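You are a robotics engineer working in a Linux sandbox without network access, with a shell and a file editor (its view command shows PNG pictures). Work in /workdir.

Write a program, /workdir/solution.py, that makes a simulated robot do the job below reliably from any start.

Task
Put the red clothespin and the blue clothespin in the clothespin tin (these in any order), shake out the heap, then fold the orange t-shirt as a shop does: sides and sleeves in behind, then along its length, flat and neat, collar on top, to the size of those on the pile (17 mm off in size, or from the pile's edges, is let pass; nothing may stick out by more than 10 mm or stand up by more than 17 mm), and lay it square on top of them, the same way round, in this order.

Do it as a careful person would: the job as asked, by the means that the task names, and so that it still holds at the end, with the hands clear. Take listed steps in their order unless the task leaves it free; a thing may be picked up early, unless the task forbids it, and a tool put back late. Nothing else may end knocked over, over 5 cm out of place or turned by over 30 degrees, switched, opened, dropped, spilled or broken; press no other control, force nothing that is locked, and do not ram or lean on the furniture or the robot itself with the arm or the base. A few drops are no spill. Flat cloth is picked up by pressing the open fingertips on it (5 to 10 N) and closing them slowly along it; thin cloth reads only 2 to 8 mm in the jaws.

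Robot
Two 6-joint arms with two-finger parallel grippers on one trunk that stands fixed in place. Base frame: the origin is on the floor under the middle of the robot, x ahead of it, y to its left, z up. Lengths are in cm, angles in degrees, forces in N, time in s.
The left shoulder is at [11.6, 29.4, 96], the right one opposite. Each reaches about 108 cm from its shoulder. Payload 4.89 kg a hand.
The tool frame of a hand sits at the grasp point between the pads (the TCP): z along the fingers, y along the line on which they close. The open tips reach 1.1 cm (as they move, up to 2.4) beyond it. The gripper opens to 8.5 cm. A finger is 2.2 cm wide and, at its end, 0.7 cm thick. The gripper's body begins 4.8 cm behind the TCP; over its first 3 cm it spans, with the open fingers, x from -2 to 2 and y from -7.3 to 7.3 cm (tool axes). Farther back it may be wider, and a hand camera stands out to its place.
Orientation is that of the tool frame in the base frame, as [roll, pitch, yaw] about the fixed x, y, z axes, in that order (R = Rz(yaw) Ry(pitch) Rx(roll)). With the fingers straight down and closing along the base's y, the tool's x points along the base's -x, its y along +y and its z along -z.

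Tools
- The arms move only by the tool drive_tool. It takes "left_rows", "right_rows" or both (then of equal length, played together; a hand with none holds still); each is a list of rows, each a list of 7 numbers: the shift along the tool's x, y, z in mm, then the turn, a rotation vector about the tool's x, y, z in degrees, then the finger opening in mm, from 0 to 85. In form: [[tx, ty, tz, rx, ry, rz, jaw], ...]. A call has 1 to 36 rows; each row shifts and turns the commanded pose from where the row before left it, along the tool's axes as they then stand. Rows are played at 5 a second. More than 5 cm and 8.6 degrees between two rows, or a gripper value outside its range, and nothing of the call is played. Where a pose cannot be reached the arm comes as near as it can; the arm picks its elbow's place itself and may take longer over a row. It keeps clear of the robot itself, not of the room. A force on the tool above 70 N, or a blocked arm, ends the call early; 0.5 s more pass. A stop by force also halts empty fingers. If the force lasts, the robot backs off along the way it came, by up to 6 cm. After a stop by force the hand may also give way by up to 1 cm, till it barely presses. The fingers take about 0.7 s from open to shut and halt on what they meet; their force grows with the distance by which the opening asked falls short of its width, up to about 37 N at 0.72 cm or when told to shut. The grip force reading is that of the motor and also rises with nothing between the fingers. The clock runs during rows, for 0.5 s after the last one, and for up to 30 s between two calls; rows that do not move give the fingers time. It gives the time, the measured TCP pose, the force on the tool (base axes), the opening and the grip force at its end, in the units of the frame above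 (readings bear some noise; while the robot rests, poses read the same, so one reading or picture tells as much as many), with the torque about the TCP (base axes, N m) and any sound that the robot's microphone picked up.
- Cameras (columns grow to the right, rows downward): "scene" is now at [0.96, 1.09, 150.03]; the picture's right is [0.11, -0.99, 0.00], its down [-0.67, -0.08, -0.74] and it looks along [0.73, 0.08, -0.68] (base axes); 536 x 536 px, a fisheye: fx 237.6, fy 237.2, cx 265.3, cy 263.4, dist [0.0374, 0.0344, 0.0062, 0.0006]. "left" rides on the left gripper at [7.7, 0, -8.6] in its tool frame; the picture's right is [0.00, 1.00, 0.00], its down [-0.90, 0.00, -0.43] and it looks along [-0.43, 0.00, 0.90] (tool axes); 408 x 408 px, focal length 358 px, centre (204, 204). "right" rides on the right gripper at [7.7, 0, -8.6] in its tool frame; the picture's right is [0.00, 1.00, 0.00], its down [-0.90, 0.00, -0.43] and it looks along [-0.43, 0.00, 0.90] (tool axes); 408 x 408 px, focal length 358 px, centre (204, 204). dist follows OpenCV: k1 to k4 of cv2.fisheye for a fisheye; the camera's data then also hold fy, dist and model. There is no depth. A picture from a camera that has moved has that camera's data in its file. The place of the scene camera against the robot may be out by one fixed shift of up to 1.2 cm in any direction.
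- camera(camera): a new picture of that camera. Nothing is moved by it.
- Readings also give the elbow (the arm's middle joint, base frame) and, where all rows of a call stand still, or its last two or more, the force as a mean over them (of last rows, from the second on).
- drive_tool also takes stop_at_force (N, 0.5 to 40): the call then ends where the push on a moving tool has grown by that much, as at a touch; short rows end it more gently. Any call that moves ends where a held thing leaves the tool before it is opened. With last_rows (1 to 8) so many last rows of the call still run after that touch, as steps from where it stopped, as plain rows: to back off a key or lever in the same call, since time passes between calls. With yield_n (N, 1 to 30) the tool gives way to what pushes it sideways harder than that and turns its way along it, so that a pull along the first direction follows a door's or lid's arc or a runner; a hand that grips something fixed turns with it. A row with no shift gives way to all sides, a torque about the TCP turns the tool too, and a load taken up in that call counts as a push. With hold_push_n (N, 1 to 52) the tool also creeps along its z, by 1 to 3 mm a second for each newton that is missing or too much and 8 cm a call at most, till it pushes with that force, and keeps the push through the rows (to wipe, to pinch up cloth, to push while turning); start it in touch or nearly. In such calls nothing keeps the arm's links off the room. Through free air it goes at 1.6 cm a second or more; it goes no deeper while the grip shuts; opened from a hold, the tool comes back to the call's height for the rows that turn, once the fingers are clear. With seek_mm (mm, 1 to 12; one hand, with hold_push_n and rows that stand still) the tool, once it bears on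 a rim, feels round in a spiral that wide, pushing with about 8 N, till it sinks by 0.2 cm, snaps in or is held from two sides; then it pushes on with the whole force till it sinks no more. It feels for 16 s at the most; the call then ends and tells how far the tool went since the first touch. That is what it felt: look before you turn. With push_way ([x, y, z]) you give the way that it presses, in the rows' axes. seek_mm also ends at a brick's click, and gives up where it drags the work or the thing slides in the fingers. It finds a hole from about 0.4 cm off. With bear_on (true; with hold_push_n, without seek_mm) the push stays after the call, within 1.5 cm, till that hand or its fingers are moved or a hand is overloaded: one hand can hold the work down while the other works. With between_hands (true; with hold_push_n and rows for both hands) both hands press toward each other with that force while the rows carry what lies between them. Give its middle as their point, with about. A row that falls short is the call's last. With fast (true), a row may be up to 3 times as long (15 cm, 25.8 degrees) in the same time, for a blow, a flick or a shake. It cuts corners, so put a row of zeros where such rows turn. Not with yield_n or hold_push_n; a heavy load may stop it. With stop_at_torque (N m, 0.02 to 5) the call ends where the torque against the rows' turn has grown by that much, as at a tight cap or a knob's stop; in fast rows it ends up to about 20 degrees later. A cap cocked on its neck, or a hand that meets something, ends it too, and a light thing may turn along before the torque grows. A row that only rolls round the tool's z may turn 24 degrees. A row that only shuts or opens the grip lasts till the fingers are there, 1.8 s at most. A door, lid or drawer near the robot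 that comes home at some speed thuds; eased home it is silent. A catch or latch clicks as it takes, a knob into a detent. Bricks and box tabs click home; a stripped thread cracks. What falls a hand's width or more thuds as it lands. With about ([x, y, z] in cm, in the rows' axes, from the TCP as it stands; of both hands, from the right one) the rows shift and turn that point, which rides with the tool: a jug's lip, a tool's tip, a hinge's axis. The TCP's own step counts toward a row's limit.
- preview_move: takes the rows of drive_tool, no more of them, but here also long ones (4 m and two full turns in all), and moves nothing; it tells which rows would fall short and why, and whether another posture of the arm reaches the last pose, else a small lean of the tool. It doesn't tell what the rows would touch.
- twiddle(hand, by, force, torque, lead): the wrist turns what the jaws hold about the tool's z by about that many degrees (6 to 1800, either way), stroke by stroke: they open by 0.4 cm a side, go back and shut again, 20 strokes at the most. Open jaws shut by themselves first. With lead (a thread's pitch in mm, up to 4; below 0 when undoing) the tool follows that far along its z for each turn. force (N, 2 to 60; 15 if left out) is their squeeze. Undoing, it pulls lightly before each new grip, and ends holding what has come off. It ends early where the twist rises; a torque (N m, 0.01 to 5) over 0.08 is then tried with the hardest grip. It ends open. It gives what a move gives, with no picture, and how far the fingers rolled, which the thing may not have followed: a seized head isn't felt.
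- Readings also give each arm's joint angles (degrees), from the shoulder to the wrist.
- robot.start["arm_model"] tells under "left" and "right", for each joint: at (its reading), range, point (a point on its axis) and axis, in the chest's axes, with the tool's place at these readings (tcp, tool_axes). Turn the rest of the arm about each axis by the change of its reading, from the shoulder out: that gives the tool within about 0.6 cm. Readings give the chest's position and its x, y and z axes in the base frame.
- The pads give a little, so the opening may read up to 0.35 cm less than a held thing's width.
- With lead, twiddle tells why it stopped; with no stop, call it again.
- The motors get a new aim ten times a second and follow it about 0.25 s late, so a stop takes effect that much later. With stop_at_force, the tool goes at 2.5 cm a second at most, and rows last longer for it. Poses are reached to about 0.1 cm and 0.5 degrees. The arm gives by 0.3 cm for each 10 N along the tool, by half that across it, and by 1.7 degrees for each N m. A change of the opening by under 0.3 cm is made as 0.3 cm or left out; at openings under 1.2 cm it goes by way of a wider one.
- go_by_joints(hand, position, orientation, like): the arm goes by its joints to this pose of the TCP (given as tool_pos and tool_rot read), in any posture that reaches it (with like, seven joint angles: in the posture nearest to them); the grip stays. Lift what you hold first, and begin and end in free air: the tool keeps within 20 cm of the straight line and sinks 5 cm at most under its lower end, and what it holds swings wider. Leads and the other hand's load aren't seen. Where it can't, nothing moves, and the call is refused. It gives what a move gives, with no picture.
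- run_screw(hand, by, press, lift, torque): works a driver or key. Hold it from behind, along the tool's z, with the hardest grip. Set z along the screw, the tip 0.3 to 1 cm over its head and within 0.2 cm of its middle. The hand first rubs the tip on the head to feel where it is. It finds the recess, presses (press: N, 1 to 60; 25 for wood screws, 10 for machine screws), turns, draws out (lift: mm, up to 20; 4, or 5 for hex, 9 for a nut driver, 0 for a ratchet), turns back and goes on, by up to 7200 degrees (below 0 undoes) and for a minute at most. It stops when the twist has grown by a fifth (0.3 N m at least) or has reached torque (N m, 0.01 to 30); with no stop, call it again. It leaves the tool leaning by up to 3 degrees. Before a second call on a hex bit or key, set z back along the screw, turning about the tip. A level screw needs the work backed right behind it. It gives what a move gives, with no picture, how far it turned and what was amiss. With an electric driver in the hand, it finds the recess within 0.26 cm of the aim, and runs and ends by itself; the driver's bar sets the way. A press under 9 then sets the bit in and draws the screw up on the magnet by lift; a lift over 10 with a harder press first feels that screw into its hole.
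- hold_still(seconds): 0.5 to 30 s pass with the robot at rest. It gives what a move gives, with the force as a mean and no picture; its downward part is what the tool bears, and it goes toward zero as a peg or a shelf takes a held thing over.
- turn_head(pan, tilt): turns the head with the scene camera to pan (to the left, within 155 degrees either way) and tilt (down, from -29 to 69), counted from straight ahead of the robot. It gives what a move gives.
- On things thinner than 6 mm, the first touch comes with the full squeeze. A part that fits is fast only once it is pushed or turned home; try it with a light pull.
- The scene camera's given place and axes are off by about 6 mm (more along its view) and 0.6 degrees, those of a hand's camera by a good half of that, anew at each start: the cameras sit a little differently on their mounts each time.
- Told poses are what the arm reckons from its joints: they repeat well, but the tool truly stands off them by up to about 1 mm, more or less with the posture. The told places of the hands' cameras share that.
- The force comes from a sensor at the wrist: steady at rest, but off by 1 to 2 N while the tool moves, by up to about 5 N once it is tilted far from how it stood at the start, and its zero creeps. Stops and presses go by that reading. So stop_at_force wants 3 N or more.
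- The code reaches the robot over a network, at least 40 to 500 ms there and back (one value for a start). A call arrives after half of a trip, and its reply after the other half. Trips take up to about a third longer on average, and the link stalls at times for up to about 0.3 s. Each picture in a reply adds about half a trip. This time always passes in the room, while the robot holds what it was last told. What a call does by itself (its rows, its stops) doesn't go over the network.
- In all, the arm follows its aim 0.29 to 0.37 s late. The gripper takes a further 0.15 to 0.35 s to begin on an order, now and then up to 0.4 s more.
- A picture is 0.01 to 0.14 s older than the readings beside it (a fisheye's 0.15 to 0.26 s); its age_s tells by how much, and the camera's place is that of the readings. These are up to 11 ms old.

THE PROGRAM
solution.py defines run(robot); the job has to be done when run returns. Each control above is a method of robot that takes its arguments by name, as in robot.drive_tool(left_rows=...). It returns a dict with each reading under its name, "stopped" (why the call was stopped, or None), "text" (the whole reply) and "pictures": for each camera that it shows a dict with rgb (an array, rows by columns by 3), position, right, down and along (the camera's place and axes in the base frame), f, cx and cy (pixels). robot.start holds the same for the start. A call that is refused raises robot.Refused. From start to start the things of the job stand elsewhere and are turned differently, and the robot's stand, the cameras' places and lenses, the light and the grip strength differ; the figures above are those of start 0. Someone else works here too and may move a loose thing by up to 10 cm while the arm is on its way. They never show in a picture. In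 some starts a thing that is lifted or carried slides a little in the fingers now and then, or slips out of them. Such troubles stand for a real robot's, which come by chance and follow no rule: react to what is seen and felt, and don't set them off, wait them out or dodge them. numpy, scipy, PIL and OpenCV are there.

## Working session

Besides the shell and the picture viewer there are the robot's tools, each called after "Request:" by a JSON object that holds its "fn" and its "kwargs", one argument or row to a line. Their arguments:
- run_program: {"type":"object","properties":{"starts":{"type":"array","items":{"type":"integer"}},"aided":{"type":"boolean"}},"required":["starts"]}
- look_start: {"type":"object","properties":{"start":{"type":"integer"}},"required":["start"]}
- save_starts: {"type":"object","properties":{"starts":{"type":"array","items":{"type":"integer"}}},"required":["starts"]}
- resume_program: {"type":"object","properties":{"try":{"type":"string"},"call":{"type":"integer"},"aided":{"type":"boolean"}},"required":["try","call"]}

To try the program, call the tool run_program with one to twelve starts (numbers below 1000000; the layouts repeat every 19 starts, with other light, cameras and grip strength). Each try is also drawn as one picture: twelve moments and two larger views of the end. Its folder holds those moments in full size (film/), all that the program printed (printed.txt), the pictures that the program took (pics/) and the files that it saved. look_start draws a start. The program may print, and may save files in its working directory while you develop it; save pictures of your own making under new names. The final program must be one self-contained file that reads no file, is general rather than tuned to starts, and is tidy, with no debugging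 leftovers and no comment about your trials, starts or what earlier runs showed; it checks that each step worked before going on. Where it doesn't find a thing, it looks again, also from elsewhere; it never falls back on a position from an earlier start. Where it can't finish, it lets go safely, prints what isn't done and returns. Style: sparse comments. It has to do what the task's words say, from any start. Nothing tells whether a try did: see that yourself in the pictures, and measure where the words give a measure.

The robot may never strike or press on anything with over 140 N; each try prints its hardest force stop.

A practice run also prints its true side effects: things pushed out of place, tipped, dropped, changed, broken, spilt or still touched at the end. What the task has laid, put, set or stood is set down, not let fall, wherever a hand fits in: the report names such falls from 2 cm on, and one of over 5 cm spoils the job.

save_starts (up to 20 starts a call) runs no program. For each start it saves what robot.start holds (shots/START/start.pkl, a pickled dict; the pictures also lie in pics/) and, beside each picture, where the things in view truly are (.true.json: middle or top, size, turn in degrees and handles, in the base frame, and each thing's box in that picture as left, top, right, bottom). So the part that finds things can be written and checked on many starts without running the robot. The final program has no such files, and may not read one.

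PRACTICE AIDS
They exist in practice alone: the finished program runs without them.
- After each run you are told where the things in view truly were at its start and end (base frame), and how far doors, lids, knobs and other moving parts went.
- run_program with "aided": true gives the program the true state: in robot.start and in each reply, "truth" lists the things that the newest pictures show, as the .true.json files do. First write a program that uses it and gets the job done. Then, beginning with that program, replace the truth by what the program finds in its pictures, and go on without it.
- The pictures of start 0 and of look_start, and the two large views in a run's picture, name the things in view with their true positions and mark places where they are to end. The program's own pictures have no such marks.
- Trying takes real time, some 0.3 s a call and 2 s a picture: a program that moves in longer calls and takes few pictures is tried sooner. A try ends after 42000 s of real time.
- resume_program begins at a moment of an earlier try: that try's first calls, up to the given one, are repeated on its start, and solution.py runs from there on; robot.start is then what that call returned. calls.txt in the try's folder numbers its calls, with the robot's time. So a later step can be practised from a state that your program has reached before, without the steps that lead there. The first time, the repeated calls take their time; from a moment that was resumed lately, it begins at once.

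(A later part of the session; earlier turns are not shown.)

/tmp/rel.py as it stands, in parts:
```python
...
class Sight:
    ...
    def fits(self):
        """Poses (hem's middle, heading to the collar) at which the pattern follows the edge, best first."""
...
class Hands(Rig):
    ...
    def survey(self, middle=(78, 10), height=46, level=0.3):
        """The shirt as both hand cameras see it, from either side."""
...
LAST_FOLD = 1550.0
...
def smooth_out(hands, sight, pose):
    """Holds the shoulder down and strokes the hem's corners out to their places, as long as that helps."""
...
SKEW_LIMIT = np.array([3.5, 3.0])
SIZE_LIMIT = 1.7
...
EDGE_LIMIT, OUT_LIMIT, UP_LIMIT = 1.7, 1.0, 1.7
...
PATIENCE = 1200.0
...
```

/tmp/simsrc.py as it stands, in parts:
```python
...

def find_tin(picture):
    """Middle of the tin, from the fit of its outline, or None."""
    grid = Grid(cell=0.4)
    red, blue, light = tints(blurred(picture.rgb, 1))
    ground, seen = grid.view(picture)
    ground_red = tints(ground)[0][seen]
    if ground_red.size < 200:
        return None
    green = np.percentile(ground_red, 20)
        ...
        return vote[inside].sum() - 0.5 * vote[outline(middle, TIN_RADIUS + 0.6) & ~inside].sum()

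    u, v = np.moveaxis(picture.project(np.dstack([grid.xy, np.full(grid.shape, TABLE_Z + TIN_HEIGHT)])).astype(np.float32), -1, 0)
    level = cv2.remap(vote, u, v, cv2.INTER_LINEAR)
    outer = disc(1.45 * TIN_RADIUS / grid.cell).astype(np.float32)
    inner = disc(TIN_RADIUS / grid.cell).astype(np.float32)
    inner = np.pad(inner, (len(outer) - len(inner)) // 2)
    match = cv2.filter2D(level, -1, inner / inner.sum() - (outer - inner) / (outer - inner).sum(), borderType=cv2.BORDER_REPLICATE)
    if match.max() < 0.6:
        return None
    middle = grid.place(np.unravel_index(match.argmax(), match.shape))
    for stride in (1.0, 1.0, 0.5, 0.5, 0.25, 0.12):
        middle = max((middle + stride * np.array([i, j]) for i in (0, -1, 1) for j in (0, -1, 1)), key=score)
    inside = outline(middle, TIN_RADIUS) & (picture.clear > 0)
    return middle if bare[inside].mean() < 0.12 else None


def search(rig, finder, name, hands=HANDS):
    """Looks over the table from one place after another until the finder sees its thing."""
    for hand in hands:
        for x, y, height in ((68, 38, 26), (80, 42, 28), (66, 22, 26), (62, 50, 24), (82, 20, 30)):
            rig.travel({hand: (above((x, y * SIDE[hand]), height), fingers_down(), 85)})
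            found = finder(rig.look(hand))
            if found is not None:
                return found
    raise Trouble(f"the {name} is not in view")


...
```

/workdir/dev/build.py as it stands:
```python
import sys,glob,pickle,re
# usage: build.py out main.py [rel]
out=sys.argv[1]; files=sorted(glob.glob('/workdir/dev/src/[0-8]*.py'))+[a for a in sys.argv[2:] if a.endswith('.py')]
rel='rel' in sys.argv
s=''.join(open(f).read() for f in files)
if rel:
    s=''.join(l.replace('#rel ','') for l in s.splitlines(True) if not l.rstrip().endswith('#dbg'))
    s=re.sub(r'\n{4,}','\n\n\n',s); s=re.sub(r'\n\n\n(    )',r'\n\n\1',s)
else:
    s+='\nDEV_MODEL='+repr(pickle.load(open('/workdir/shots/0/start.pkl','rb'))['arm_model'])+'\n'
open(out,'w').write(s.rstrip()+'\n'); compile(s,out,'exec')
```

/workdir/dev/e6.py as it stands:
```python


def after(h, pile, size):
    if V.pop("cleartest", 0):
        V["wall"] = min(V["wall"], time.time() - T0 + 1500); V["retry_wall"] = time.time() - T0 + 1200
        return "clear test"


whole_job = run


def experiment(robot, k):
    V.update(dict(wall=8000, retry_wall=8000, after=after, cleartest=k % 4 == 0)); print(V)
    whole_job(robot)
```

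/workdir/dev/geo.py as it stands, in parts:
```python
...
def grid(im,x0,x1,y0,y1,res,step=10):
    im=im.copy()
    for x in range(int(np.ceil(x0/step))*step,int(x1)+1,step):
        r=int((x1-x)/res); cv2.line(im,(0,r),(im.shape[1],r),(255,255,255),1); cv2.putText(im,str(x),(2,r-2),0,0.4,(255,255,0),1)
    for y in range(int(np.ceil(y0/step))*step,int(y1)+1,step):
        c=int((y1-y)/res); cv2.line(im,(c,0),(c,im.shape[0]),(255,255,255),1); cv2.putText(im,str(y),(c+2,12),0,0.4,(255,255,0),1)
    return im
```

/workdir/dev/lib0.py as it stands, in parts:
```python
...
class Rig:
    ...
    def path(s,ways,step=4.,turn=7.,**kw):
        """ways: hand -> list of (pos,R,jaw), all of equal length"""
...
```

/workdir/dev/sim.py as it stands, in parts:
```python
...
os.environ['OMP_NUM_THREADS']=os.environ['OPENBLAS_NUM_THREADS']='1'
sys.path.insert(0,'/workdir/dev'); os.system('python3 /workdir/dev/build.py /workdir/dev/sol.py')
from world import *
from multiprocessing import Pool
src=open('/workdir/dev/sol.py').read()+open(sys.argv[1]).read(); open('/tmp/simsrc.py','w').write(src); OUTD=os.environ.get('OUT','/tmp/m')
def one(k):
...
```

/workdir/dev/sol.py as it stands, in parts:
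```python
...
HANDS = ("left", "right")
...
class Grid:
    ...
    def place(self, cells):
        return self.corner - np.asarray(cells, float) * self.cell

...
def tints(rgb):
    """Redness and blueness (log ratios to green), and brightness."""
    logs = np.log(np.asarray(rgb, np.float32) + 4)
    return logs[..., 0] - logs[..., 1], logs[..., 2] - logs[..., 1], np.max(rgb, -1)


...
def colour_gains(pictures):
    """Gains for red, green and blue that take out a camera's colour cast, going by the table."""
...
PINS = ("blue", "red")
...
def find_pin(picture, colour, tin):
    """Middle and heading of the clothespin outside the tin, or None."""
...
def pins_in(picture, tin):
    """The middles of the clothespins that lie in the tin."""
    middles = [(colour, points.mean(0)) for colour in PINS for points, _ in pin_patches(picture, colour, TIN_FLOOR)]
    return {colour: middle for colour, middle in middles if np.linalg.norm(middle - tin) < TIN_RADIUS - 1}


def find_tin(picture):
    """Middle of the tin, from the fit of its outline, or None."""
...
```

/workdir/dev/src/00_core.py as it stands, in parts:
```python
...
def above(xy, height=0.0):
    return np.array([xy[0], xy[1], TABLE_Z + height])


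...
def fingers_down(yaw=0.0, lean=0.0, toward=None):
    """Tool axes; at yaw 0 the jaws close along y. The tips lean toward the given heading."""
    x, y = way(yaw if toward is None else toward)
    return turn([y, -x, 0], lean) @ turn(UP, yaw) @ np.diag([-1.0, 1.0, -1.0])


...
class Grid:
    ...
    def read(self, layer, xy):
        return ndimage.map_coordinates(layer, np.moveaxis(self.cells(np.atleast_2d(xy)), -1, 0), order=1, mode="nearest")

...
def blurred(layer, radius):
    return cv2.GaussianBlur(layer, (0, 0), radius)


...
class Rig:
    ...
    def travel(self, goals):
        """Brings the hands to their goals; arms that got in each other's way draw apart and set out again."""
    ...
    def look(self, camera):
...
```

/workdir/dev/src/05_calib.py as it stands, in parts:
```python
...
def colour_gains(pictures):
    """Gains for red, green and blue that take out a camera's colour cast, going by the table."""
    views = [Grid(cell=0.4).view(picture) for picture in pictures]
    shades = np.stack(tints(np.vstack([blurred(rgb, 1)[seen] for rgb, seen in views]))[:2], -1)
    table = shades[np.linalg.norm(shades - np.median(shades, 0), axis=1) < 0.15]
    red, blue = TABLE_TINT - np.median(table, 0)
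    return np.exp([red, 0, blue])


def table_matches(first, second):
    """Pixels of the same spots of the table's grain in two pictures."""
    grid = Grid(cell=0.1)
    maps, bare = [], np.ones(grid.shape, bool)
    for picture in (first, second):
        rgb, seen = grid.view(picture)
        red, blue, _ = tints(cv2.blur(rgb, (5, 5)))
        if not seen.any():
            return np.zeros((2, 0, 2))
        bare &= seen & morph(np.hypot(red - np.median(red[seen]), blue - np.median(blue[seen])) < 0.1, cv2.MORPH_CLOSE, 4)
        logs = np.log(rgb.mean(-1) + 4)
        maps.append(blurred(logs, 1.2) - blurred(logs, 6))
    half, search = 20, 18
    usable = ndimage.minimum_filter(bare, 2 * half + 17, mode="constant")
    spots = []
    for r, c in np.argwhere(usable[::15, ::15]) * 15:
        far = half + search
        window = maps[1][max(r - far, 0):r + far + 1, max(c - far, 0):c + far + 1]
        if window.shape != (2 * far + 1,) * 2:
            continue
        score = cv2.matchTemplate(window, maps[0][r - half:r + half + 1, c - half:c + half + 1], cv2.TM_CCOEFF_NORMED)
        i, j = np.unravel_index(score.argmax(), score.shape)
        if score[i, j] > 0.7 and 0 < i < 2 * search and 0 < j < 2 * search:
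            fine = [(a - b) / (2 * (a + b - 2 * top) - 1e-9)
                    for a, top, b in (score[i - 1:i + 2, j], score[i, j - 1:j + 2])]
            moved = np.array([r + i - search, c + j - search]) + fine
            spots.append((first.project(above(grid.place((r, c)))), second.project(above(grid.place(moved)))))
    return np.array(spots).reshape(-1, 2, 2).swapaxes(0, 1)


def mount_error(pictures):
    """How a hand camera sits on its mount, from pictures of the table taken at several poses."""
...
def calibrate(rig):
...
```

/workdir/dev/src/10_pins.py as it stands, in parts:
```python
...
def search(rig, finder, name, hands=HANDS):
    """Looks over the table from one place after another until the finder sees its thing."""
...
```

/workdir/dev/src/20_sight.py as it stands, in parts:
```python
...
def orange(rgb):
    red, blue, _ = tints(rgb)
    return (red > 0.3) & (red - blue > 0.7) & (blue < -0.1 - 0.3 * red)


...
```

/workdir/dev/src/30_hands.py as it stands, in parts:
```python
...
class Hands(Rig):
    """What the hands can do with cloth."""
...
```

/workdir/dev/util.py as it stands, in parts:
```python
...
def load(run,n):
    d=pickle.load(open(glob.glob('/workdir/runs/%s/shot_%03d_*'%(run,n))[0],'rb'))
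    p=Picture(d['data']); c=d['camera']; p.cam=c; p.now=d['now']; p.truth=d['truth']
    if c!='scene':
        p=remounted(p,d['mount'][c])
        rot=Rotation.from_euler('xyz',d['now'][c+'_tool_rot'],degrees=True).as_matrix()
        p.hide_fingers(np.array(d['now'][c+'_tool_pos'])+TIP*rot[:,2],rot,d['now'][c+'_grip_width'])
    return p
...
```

```bash
cd /workdir/dev; cat > e9.py <<'E'
import pickle as _p
whole_job = run
def experiment(robot, k):
    robot.start.setdefault('arm_model', _p.load(open('/workdir/shots/0/start.pkl','rb'))['arm_model'])
    globals().update(PATIENCE=330, LAST_FOLD=480, SIZE_LIMIT=6, EDGE_LIMIT=6, SKEW_LIMIT=6)
    if k % 2: globals()['lies_flat'] = lambda *a: True
    else:
        real = shake_out
        def quick(h):
            globals()['shake_out'] = real
            s = h.survey(); return smooth_out(h, s, s.fits()[0][1])
        globals()['shake_out'] = quick
    whole_job(robot)
    return robot.pile
E
sed -e "s#os.system('python3 /workdir/dev/build.py /workdir/dev/sol.py')#os.system('python3 /workdir/dev/build.py /tmp/rel.py rel')#; s#open('/workdir/dev/sol.py').read()#open('/tmp/rel.py').read()#" sim.py > simrel.py; time python3 simrel.py e9.py "state='ready',bend=.9,kc=.12,ky=.15,th=.38" 2 4 2>&1 | tail; for k in 2 4; do echo == $k; grep -v "GRAB" /tmp/m/start$k/log.txt | cut -c1-200 | tail -20; done
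```

```text
2 t33 busy0 real5 grips0 (array([ 76. , -34.6]), -87.0) []
4 t484 busy188 real103 grips25 (array([ 84.4591433 , -39.49731174]), -89.0) []
== 2
Not done: putting the clothespins in the tin and folding the t-shirt onto the pile (the clothespin tin is not where it seemed)
== 4
Beginning the t-shirt anew: the t-shirt does not lie flat and neat
Not done: folding the t-shirt onto the pile (the t-shirt did not come to lie open)
real	1m43.783s
user	1m47.503s
sys	0m1.199s
```

```bash
cd /workdir/dev; python3 build.py sol.py; cat > /tmp/tin.py <<'E'
import sys,io; sys.path.insert(0,'/tmp'); from ang import *
import os
for d in sorted(x for x in os.listdir('/workdir/runs') if x[:3] in('011','012') and os.path.isdir('/workdir/runs/'+x)):
    try:
        g=colour_gains([pic(d,n) for n in (0,2,4,6)])
    except Exception as e: print(d,e); continue
    out=[]
    for n in range(8,22):
        f=glob.glob('/workdir/runs/%s/shot_%03d_left.pkl'%(d,n))
        if not f: break
        p=pic(d,n); a=find_tin(p); pa=a is not None and sorted(pins_in(p,a)); ra=[find_pin(p,c,np.array([87,42])) is not None for c in PINS]
        p.rgb=np.ascontiguousarray(p.rgb*g,np.float32); b=find_tin(p); pb=b is not None and sorted(pins_in(p,b)); rb=[find_pin(p,c,np.array([87,42])) is not None for c in PINS]
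        s='-' if a is None and b is None else 'NEW' if a is None else 'LOST(z%.0f)'%(p.place[2]-74) if b is None else '%.1f'%np.linalg.norm(a-b)
        out.append(s+('!pins' if pa!=pb and a is not None and b is not None else '')+('!pin%s%s'%(ra,rb) if ra!=rb else ''))
    print(d,g.round(2),*out,flush=True)
E
time python3 /tmp/tin.py
```

```text
011_start31 [1.03 1.   0.96] 0.0 0.0 0.0 - 0.0 0.0 0.0 0.0 - 0.0 0.0 0.0 - 0.0
011_start32 [1.03 1.   0.97] 0.0 0.0 0.0 - 0.0 0.0 0.0 0.0 - 0.1 0.0 0.0
011_start33 [1.01 1.   0.98] 0.0 0.0 0.0 - 0.0 0.0 0.0 - 0.0 0.0 0.0 0.0 - 0.0
011_start34 [1.01 1.   1.04] 0.0 0.0 0.0 - 0.0 0.0 0.0 0.0 - 0.0 0.0 0.0
011_start35 [1.01 1.   1.03] 0.0 0.0 0.0 - 0.0 0.0 0.0 0.0 - 0.0 0.0 0.0
011_start36 [0.98 1.   0.97] 0.0 0.0 0.0 - 0.0 0.0 0.0 0.0 - 0.0 0.0 0.0
011_start37 [1.04 1.   0.94] 0.0 0.0 0.0 - 0.0 0.0 0.0 0.0 - 0.0 0.0 0.0
011_start38 [1.07 1.   1.06] 0.0 0.0 0.0 - 0.0 0.0 0.0 0.0 - 0.0 0.0 0.0
011_start39 [0.98 1.   1.04] 0.0 0.0 0.0 - 0.0 0.0 0.0 0.0 - 0.0 0.0 0.0 - 0.0
011_start40 [1.05 1.   1.  ] 0.0 0.0 0.0 - 0.0 0.0 0.0!pin[True, False][False, False] 0.0 - 0.0 0.0 0.0
011_start41 [1.04 1.   0.93] 0.0 0.0 0.0 - 0.0 0.0 0.0 0.0 - 0.0 0.1 0.0
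011_start42 [1.09 1.   0.94] 0.0 0.0 0.0 - 0.0 0.0 0.0 0.0 - 0.0 0.0 0.0!pin[True, False][False, False]
012_start43 [1.   1.   0.97] 0.0 0.0 0.0 - 0.0 0.0 0.0 0.0 - 0.0 0.0 0.0
012_start44 [0.96 1.   1.01] 0.0 0.0 0.0 - 0.0 0.0 0.0 0.0 - 0.0 0.0 0.0
012_start45 [0.94 1.   1.04] 0.0 0.0 0.0 0.0 0.0 0.0 0.0 0.0 - 0.0 0.0 0.0
012_start46 [1.   1.   0.97] 0.0 0.0 0.0 - 0.0 0.0!pin[False, True][True, True] 0.0 0.0 - 0.0 0.0 0.0
012_start47 [0.98 1.   1.08] 0.0 0.0 0.0 - 0.0 0.0 0.0 - 0.0 0.0 0.0 0.0 - 0.0
012_start48 [1.04 1.   0.95] 0.0 0.0 0.0 - 0.0 0.0 0.0 0.0 - 0.0 0.1 0.0
012_start49 [1.04 1.   0.97] 0.0 0.0 0.0 - 0.0 0.0 0.0 0.0 - 0.0 0.0 0.0
012_start50 [0.98 1.   1.02] 0.0 0.0 0.0 - 0.0 0.0 0.0 0.0 - 0.0 0.0 0.0
012_start51 [0.96 1.   1.  ] 0.0 0.0 0.0 - 0.0 0.0 0.0 0.0 - 0.0 0.0 0.0
012_start52 [0.97 1.   0.99] 0.0 0.0 0.0 - 0.0 0.0 0.0 0.0 - 0.0 0.0 0.0
012_start53 [1.11 1.   0.94] 0.0 0.0 0.0 - 0.0 0.0 0.0 0.0 - 0.0 0.0 0.0
012_start54 [0.99 1.   1.14] 0.0 0.0 0.0 - 0.0 0.0 0.0 0.0 - 0.0 0.0 0.0
real	2m34.518s
user	2m27.471s
sys	0m15.541s
```

```bash
cd /workdir/dev; grep -n -i "tin\|cast\|gain" world.py | cut -c1-220
```

```text
17:        if Z(lo)<=0.0: continue
21:        if abs(det)<1e-6: continue
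64:        s.pile=(np.array([r.uniform(76,89.5),r.uniform(-42,-31)]),r.uniform(-107,-62)); pl=pickle.load(open('/workdir/dev/piles.pkl','rb')).get(seed%19); s.pile=(np.array(pl[0]),pl[1]-90) if pl else s.pile; s.tin=np.a
67:            for c,d in(('red',-1.25),('blue',1.25)): s.pins[c]=[np.r_[s.tin+[d,0],74.4],-90]
80:        s.cast={c:r.uniform(.94,1.06,3)*r.uniform(.75,1.15) for c in('left','right','scene')}
81:        s.start=dict(s.reply(),arm_model=s.base['arm_model'],pictures={c:s.picture(c) for c in s.cast})
82:    def boxes(s): s.c.boxes([(np.r_[s.pile[0],78.45],s.pile[1],9.45,11.2,1.),(np.r_[s.pile[0],74.8],s.pile[1],12,14,.8),(np.r_[s.tin,79],0,5,5,2.5)])
109:        l=np.abs(rot2(s.pile[1]).T@(xy-s.pile[0])); z=78.45 if l[0]<9.5 and l[1]<11.5 else 74.8 if l[0]<12 and l[1]<14 else 74.4 if np.linalg.norm(xy-s.tin)<5.5 else 74 if xy[0]>58 else 0
230:        ring=np.array([S.way(a) for a in range(0,360,15)])*5.5+s.tin; V,T=prism(ring,74,79); M.append((V,T[np.arange(len(T))%3<2],(165,163,150))); M.append((*prism(ring,74,74.4),(135,133,122)))
258:        im=cv2.GaussianBlur(s.render(S.Picture(d)),(0,0),.6)*s.cast[cam]
```

```bash
cd /workdir/dev; cat > /tmp/e10.py <<'E'
def experiment(robot,k):
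    h=Hands(robot); calibrate(h); print(h.gains, robot.cast, robot.tin, robot.pins,file=__import__('sys').stderr)
    tin=search(h,find_tin,'tin'); h.travel({'left':(above(tin,17),fingers_down(-90),85)}); p=h.look('left'); cv2.imwrite('/tmp/o.png',np.clip(p.rgb,0,255).astype(np.uint8)[...,::-1])
    a=find_tin(p); p.rgb=np.ascontiguousarray(p.rgb/h.gains['left'],np.float32)
    return tin,a,find_tin(p)
E
python3 sim.py /tmp/e10.py "state='ready'" 2; sed -n 222,260p world.py | cut -c1-260
```

```text
    def hold_still(s,seconds):
        for _ in range(int(seconds/.02)): s.tick(s.cmd)
        return s.reply()
    def turn_head(s,**k): return s.reply()
    def meshes(s,act):
        M=[]; c,a=s.pile; R=rot2(a)
        M.append((*prism(SQ*[24,28]@R.T+c,74,74.8),(205,203,195))); M.append((*prism((PILE-[-.3,32.3])*.94@R.T+c,74.8,76.9),(170,150,50)))
        M.append((*prism((PILE-[0,32])*.94@R.T+c,76.9,78.2),'pile'))
        ring=np.array([S.way(a) for a in range(0,360,15)])*5.5+s.tin; V,T=prism(ring,74,79); M.append((V,T[np.arange(len(T))%3<2],(165,163,150))); M.append((*prism(ring,74,74.4),(135,133,122)))
        for k,(p,a) in s.pins.items(): M.append((*prism(SQ*[7.4,1.6]@rot2(a).T+p[:2],p[2],p[2]+1.5),(185,55,50) if k=='red' else (45,90,165)))
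        for h,(p,R,j) in act.items():
            for sg in(1,-1): V,T=prism(SQ*[2.2,.7]+[0,sg*(j/20+.35)],-4.8,ext(j)); M.append((V@R.T+p,T,(35,35,35)))
            V,T=prism(SQ*[4,9],-12,-6); M.append((V@R.T+p,T,(35,35,35)))
        return M
    def render(s,pic,P=None,act=None):
        P=s.c.pos if P is None else P; M=[(P,s.c.T,'cloth')]+s.meshes(act or s.act); h,w=pic.rgb.shape[:2]
        off=np.cumsum([0]+[len(m[0]) for m in M]); V=np.vstack([m[0] for m in M]); T=i4(np.vstack([m[1]+o for m,o in zip(M,off)])); obj=np.repeat(np.arange(len(M)),[len(m[1]) for m in M])
        z=(V-pic.place)@pic.axes[:,2]; Q=f4(np.c_[pic.project(V),np.where(z>.6,1/np.maximum(z,.6),-1)])
        rays=pic.rays(np.stack(np.meshgrid(np.arange(w),np.arange(h)),-1)); d=(73.9-pic.place[2])/np.minimum(rays[...,2],-1e-3); G=pic.place+rays*d[...,None]
        on=(G[...,0]>58)&(G[...,0]<128)&(np.abs(G[...,1])<60)
        im=cv2.remap(s.table,((G[...,1]+60)*10).astype(np.float32),((G[...,0]-58)*10).astype(np.float32),cv2.INTER_LINEAR,borderMode=cv2.BORDER_REFLECT); im[~on]=(125,122,118)
        zb=np.where(on,1/(d*(rays@pic.axes[:,2])),0).astype(np.float32).ravel(); tid=np.full(h*w,-1,np.int32); bary=np.zeros((h*w,4),np.float32)
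        raster(Q,T,len(T),w,h,zb,tid,bary)
        N=np.cross(V[T[:,1]]-V[T[:,0]],V[T[:,2]]-V[T[:,0]]); VN=np.zeros_like(P); [np.add.at(VN,s.c.T[:,k],N[:len(s.c.T)]) for k in range(3)]
        k=np.where(tid>=0)[0]; t=tid[k]; b=bary[k,:3,None]; n=S.unit(N[t]); ry=rays.reshape(-1,3)[k]; facing=(n*ry).sum(1)<0
        col=np.array([(0,0,0) if isinstance(m[2],str) else m[2] for m in M],np.float32)[obj[t]]; X=(V[T[t]]*b).sum(1)
        look=lambda tex,uv:tex[np.clip((uv[:,1]+1)*10,0,459).astype(int),np.clip((uv[:,0]+27)*10,0,539).astype(int)]
        c=obj[t]==0; uv=(s.c.uv[T[t[c]]]*b[c]).sum(1); col[c]=np.where(facing[c,None],look(TEX[1],uv),look(TEX[0],uv)); n[c]=S.unit((VN[T[t[c]]]*b[c]).sum(1))
        c=obj[t]==3; col[c]=look(TEX[2],(X[c,:2]-s.pile[0])@rot2(s.pile[1])+[0,32])
        n*=np.where(facing,1,-1)[:,None]; im=im.reshape(-1,3); im[k]=col*(.62+.38*(n@S.unit([-.3,.2,1])))[:,None]
        Z=np.full(h*w,74,np.float32); Z[k]=np.clip(X[:,2],74,84); Z=Z.reshape(h,w); ao=np.clip(1-.45*np.maximum(cv2.GaussianBlur(Z,(0,0),5)-Z,0),.55,1)
        return im.reshape(h,w,3)*ao[...,None]
    def picture(s,cam):
        if cam=='scene': d=dict(s.base['pictures']['scene'])
        else:
            p,R,_=s.act[cam]; A=R@CAM; d=dict(rgb=np.zeros((408,408,3),np.uint8),position=p+R@[7.7,0,-8.6],right=A[:,0],down=A[:,1],along=A[:,2],f=358.,cx=204.,cy=204.)
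        im=cv2.GaussianBlur(s.render(S.Picture(d)),(0,0),.6)*s.cast[cam]
        d['rgb']=np.clip(im+s.rng.normal(0,2,im.shape),0,255).astype(np.uint8); return d
    def camera(s,camera):{'left': array([0.72242951, 1.        , 1.0411605 ]), 'right': array([0.95940442, 1.        , 0.93678802]), 'scene': array([1.09068518, 1.        , 1.00377059])} {'left': array([1.11819526, 1.04444418, 1.13634023]), 'right': array([1.05230445, 0.96873145, 1.0485233 ]), 'scene': array([1.12291152, 1.18111632, 1.18997611])} [84.64341159 43.20070368] {'red': [array([66.91424211, 39.12740644, 74.        ]), -107.79413490667727], 'blue': [array([72.59987747, 41.94459809, 74.        ]), -87.50937348878288]}
2 t22 busy0 real5 grips0 (array([83.83, 40.67]), None, None) []
```

```bash
cd /workdir/dev; python3 - <<'E'
p='src/05_calib.py'; s=open(p).read()
a='np.vstack([blurred(rgb, 1)[seen] for rgb, seen in views])'; assert a in s
open(p,'w').write(s.replace(a,'np.vstack([blurred(rgb, 1)[seen & ~orange(rgb)] for rgb, seen in views])'))
E
python3 sim.py /tmp/e10.py "state='ready'" 2 2>&1 | cut -c1-200; python3 - <<'E'
import sys; sys.path.insert(0,'/tmp'); from ang import *
for k in range(43,55):
    d='012_start%d'%k; print(k,colour_gains([pic(d,n) for n in (0,2,4,6)]).round(2),colour_gains([pic(d,n) for n in (1,3,5,7)]).round(2))
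E
python3 simrel.py e9.py "state='ready',bend=.9,kc=.12,ky=.15,th=.38" 2 6 2>&1 | tail; for k in 2 6; do echo == $k; grep -v "GRAB" /tmp/m/start$k/log.txt | cut -c1-200 | tail -20; done
```

```text
{'left': array([0.97341819, 1.        , 0.93285199]), 'right': array([0.9594122 , 1.        , 0.93678713]), 'scene': array([1.09069922, 1.        , 1.0037682 ])} {'left': array([1.11819526, 1.04444418
2 t22 busy0 real5 grips0 (array([83.83, 40.67]), None, None) []
43 [1.   1.   0.97] [1.03 1.   0.97]
44 [0.96 1.   1.01] [1.   1.   1.03]
45 [0.94 1.   1.04] [0.98 1.   1.  ]
46 [1.   1.   0.97] [1.   1.   1.02]
47 [0.98 1.   1.08] [0.84 1.   1.09]
48 [1.04 1.   0.95] [1.04 1.   0.93]
49 [1.04 1.   0.97] [1.04 1.   0.97]
50 [0.98 1.   1.02] [0.98 1.   1.02]
51 [0.96 1.   1.  ] [1.   1.   0.99]
52 [0.97 1.   0.99] [0.95 1.   1.04]
53 [1.11 1.   0.94] [1.04 1.   0.96]
54 [0.99 1.   1.14] [0.98 1.   1.01]
6 t33 busy0 real5 grips0 (array([ 87.2, -29.9]), -83.0) []
2 t33 busy0 real6 grips0 (array([ 76. , -34.6]), -87.0) []
== 2
Not done: putting the clothespins in the tin and folding the t-shirt onto the pile (the clothespin tin is not where it seemed)
== 6
Not done: putting the clothespins in the tin and folding the t-shirt onto the pile (the clothespin tin is not where it seemed)
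```

View /tmp/o.png

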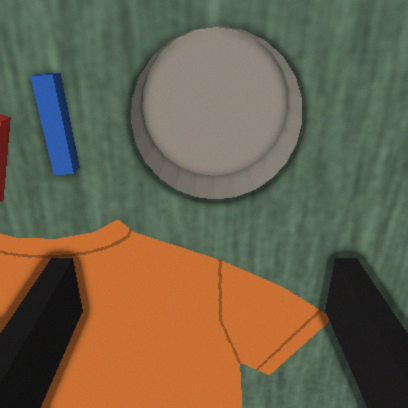

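```bash
cd /workdir/dev; cat > /tmp/e10.py <<'E'
def experiment(robot,k):
    import inspect,sys
    h=Hands(robot); calibrate(h); print(h.mount,file=sys.stderr)
    tin=search(h,find_tin,'tin'); h.travel({'left':(above(tin,17),fingers_down(-90),85)}); p=h.look('left')
    src=open('/tmp/simsrc.py').read(); s=src[src.index('def find_tin'):src.index('def search')]
    s=s.replace('    if match.max() < 0.6:','    print(green,red[100,215],blue[100,215],red[100,350],match.max(),grid.place(np.unravel_index(match.argmax(), match.shape)),file=sys.stderr)\n    if match.max() < 0.6:').replace('    return middle if bare','    print(middle,bare[inside].mean(),file=sys.stderr)\n    return middle if bare')
    G=dict(globals(),sys=sys); exec(s,G); return tin,robot.tin,G['find_tin'](p)
E
python3 sim.py /tmp/e10.py "state='ready'" 2 2>&1 | cut -c1-300; cat > /tmp/tin2.py <<'E'
import sys; sys.path.insert(0,'/tmp'); from ang import *; import sol
src=open('/workdir/dev/sol.py').read(); s=src[src.index('def find_tin'):src.index('def search')]
s=s.replace('    return middle if bare','    print("  green %.2f"%green,"tin red-green",np.percentile(red[inside]-green,[10,50,90]).round(2),"blue",np.percentile(blue[inside],[10,50,90]).round(2),"match %.2f bare %.3f"%(match.max(),bare[inside].mean()))\n    return middle if bare')
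G=dict(vars(sol)); exec(s,G)
for k in range(43,55):
    d='012_start%d'%k; g=colour_gains([pic(d,n) for n in (0,2,4,6)]); p=pic(d,9); p.rgb=np.ascontiguousarray(p.rgb*g,np.float32); G['find_tin'](p)
E
python3 /tmp/tin2.py
```

```text
{'left': array([-3.33224082e-01, -2.98085105e-01,  3.65429269e+00,  2.95419238e-03,
       -2.05223402e-03, -3.53876492e-04]), 'right': array([-3.11652340e-03,  3.80090136e-02, -9.24510916e-02, -5.21518538e-05,
        5.08184915e-05, -9.62757716e-05])}
-0.20315322 0.06322861 -0.06603575 -0.21461916 1.4325775 [84.4 42.2]
[84.02 41.83] 0.24925624110723063
2 t22 busy0 real5 grips0 (array([83.83, 40.67]), array([84.64341159, 43.20070368]), None) []
  green -0.22 tin red-green [0.22 0.25 0.29] blue [-0.22 -0.12 -0.1 ] match 1.77 bare 0.003
  green -0.22 tin red-green [0.25 0.26 0.28] blue [-0.18 -0.12 -0.1 ] match 1.77 bare 0.005
  green -0.23 tin red-green [0.25 0.26 0.28] blue [-0.16 -0.13 -0.12] match 1.79 bare 0.003
  green -0.22 tin red-green [0.22 0.24 0.28] blue [-0.2  -0.13 -0.11] match 1.74 bare 0.003
  green -0.23 tin red-green [0.25 0.26 0.28] blue [-0.19 -0.13 -0.1 ] match 1.78 bare 0.001
  green -0.22 tin red-green [0.25 0.27 0.28] blue [-0.15 -0.14 -0.12] match 1.75 bare 0.001
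  green -0.22 tin red-green [0.25 0.26 0.27] blue [-0.19 -0.15 -0.12] match 1.73 bare 0.003
  green -0.22 tin red-green [0.24 0.26 0.28] blue [-0.18 -0.12 -0.1 ] match 1.77 bare 0.004
  green -0.22 tin red-green [0.23 0.25 0.28] blue [-0.18 -0.12 -0.1 ] match 1.76 bare 0.004
  green -0.22 tin red-green [0.24 0.26 0.29] blue [-0.18 -0.12 -0.09] match 1.76 bare 0.001
  green -0.23 tin red-green [0.26 0.28 0.29] blue [-0.15 -0.13 -0.12] match 1.61 bare 0.001
  green -0.22 tin red-green [0.25 0.26 0.28] blue [-0.19 -0.12 -0.11] match 1.76 bare 0.001
```

```bash
cd /workdir/dev; python3 - <<'E'
p='src/05_calib.py'; s=open(p).read()
a='''        red, blue, _ = tints(cv2.blur(rgb, (5, 5)))
        if not seen.any():'''; assert a in s
open(p,'w').write(s.replace(a,'''        soft = cv2.blur(rgb, (5, 5))
        (red, blue, _), seen = tints(soft), seen & ~orange(soft)
        if not seen.any():'''))
E
python3 build.py sol.py; python3 - <<'E'
import sys,io; sys.path.insert(0,'/tmp'); from ang import *
for k in range(43,55):
    d='012_start%d'%k; M=pickle.load(open(glob.glob('/workdir/runs/%s/shot_010*'%d)[0],'rb'))['mount']
    with contextlib.redirect_stdout(io.StringIO()): r=[np.abs((mount_error([pic(d,n+i) for n in (0,2,4,6)])-M[h])/[.35,.35,.5,.006,.006,.006]).max().round(2) for i,h in enumerate(HANDS)]
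    print(k,r)
E
python3 simrel.py e9.py "state='ready',bend=.9,kc=.12,ky=.15,th=.38" 2 6 2>&1 | tail; for k in 2 6; do echo == $k; grep -v "GRAB" /tmp/m/start$k/log.txt | cut -c1-200 | tail -20; done
```

```text
43 [np.float64(0.01), np.float64(0.01)]
44 [np.float64(0.0), np.float64(0.05)]
45 [np.float64(0.0), np.float64(0.0)]
46 [np.float64(0.0), np.float64(0.02)]
47 [np.float64(0.0), np.float64(0.0)]
48 [np.float64(0.01), np.float64(0.0)]
49 [np.float64(0.0), np.float64(0.02)]
50 [np.float64(0.05), np.float64(0.0)]
51 [np.float64(0.0), np.float64(0.0)]
52 [np.float64(0.02), np.float64(0.0)]
53 [np.float64(0.0), np.float64(0.0)]
54 [np.float64(0.01), np.float64(0.0)]
6 t496 busy191 real110 grips26 (array([ 87.1702202, -29.9092742]), -83.0) []
2 t511 busy208 real116 grips28 (array([ 75.83999302, -34.58861209]), -87.0) []
== 2
Beginning the t-shirt anew: the t-shirt does not lie flat and neat
Not done: folding the t-shirt onto the pile (the t-shirt did not come to lie open)
== 6
Beginning the t-shirt anew: the t-shirt does not lie flat and neat
Not done: folding the t-shirt onto the pile (the t-shirt did not come to lie open)
```

```bash
cd /workdir; python3 dev/build.py solution.py rel; python3 /tmp/lint.py solution.py; grep -c "dbg\|pickle" solution.py; cp -r dev/src dev/src_013; cp solution.py dev/rel_013.py; md5sum solution.py; rm -f runs/00[1-9]_*/shot_*.pkl; du -sh runs
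```

```text
longest [120, 121, 121, 121, 121, 122, 122, 124, 124, 124, 124, 124] 0
0
6ebbf666dd8c633763930f9739de8371  solution.py
1.5G	runs
```

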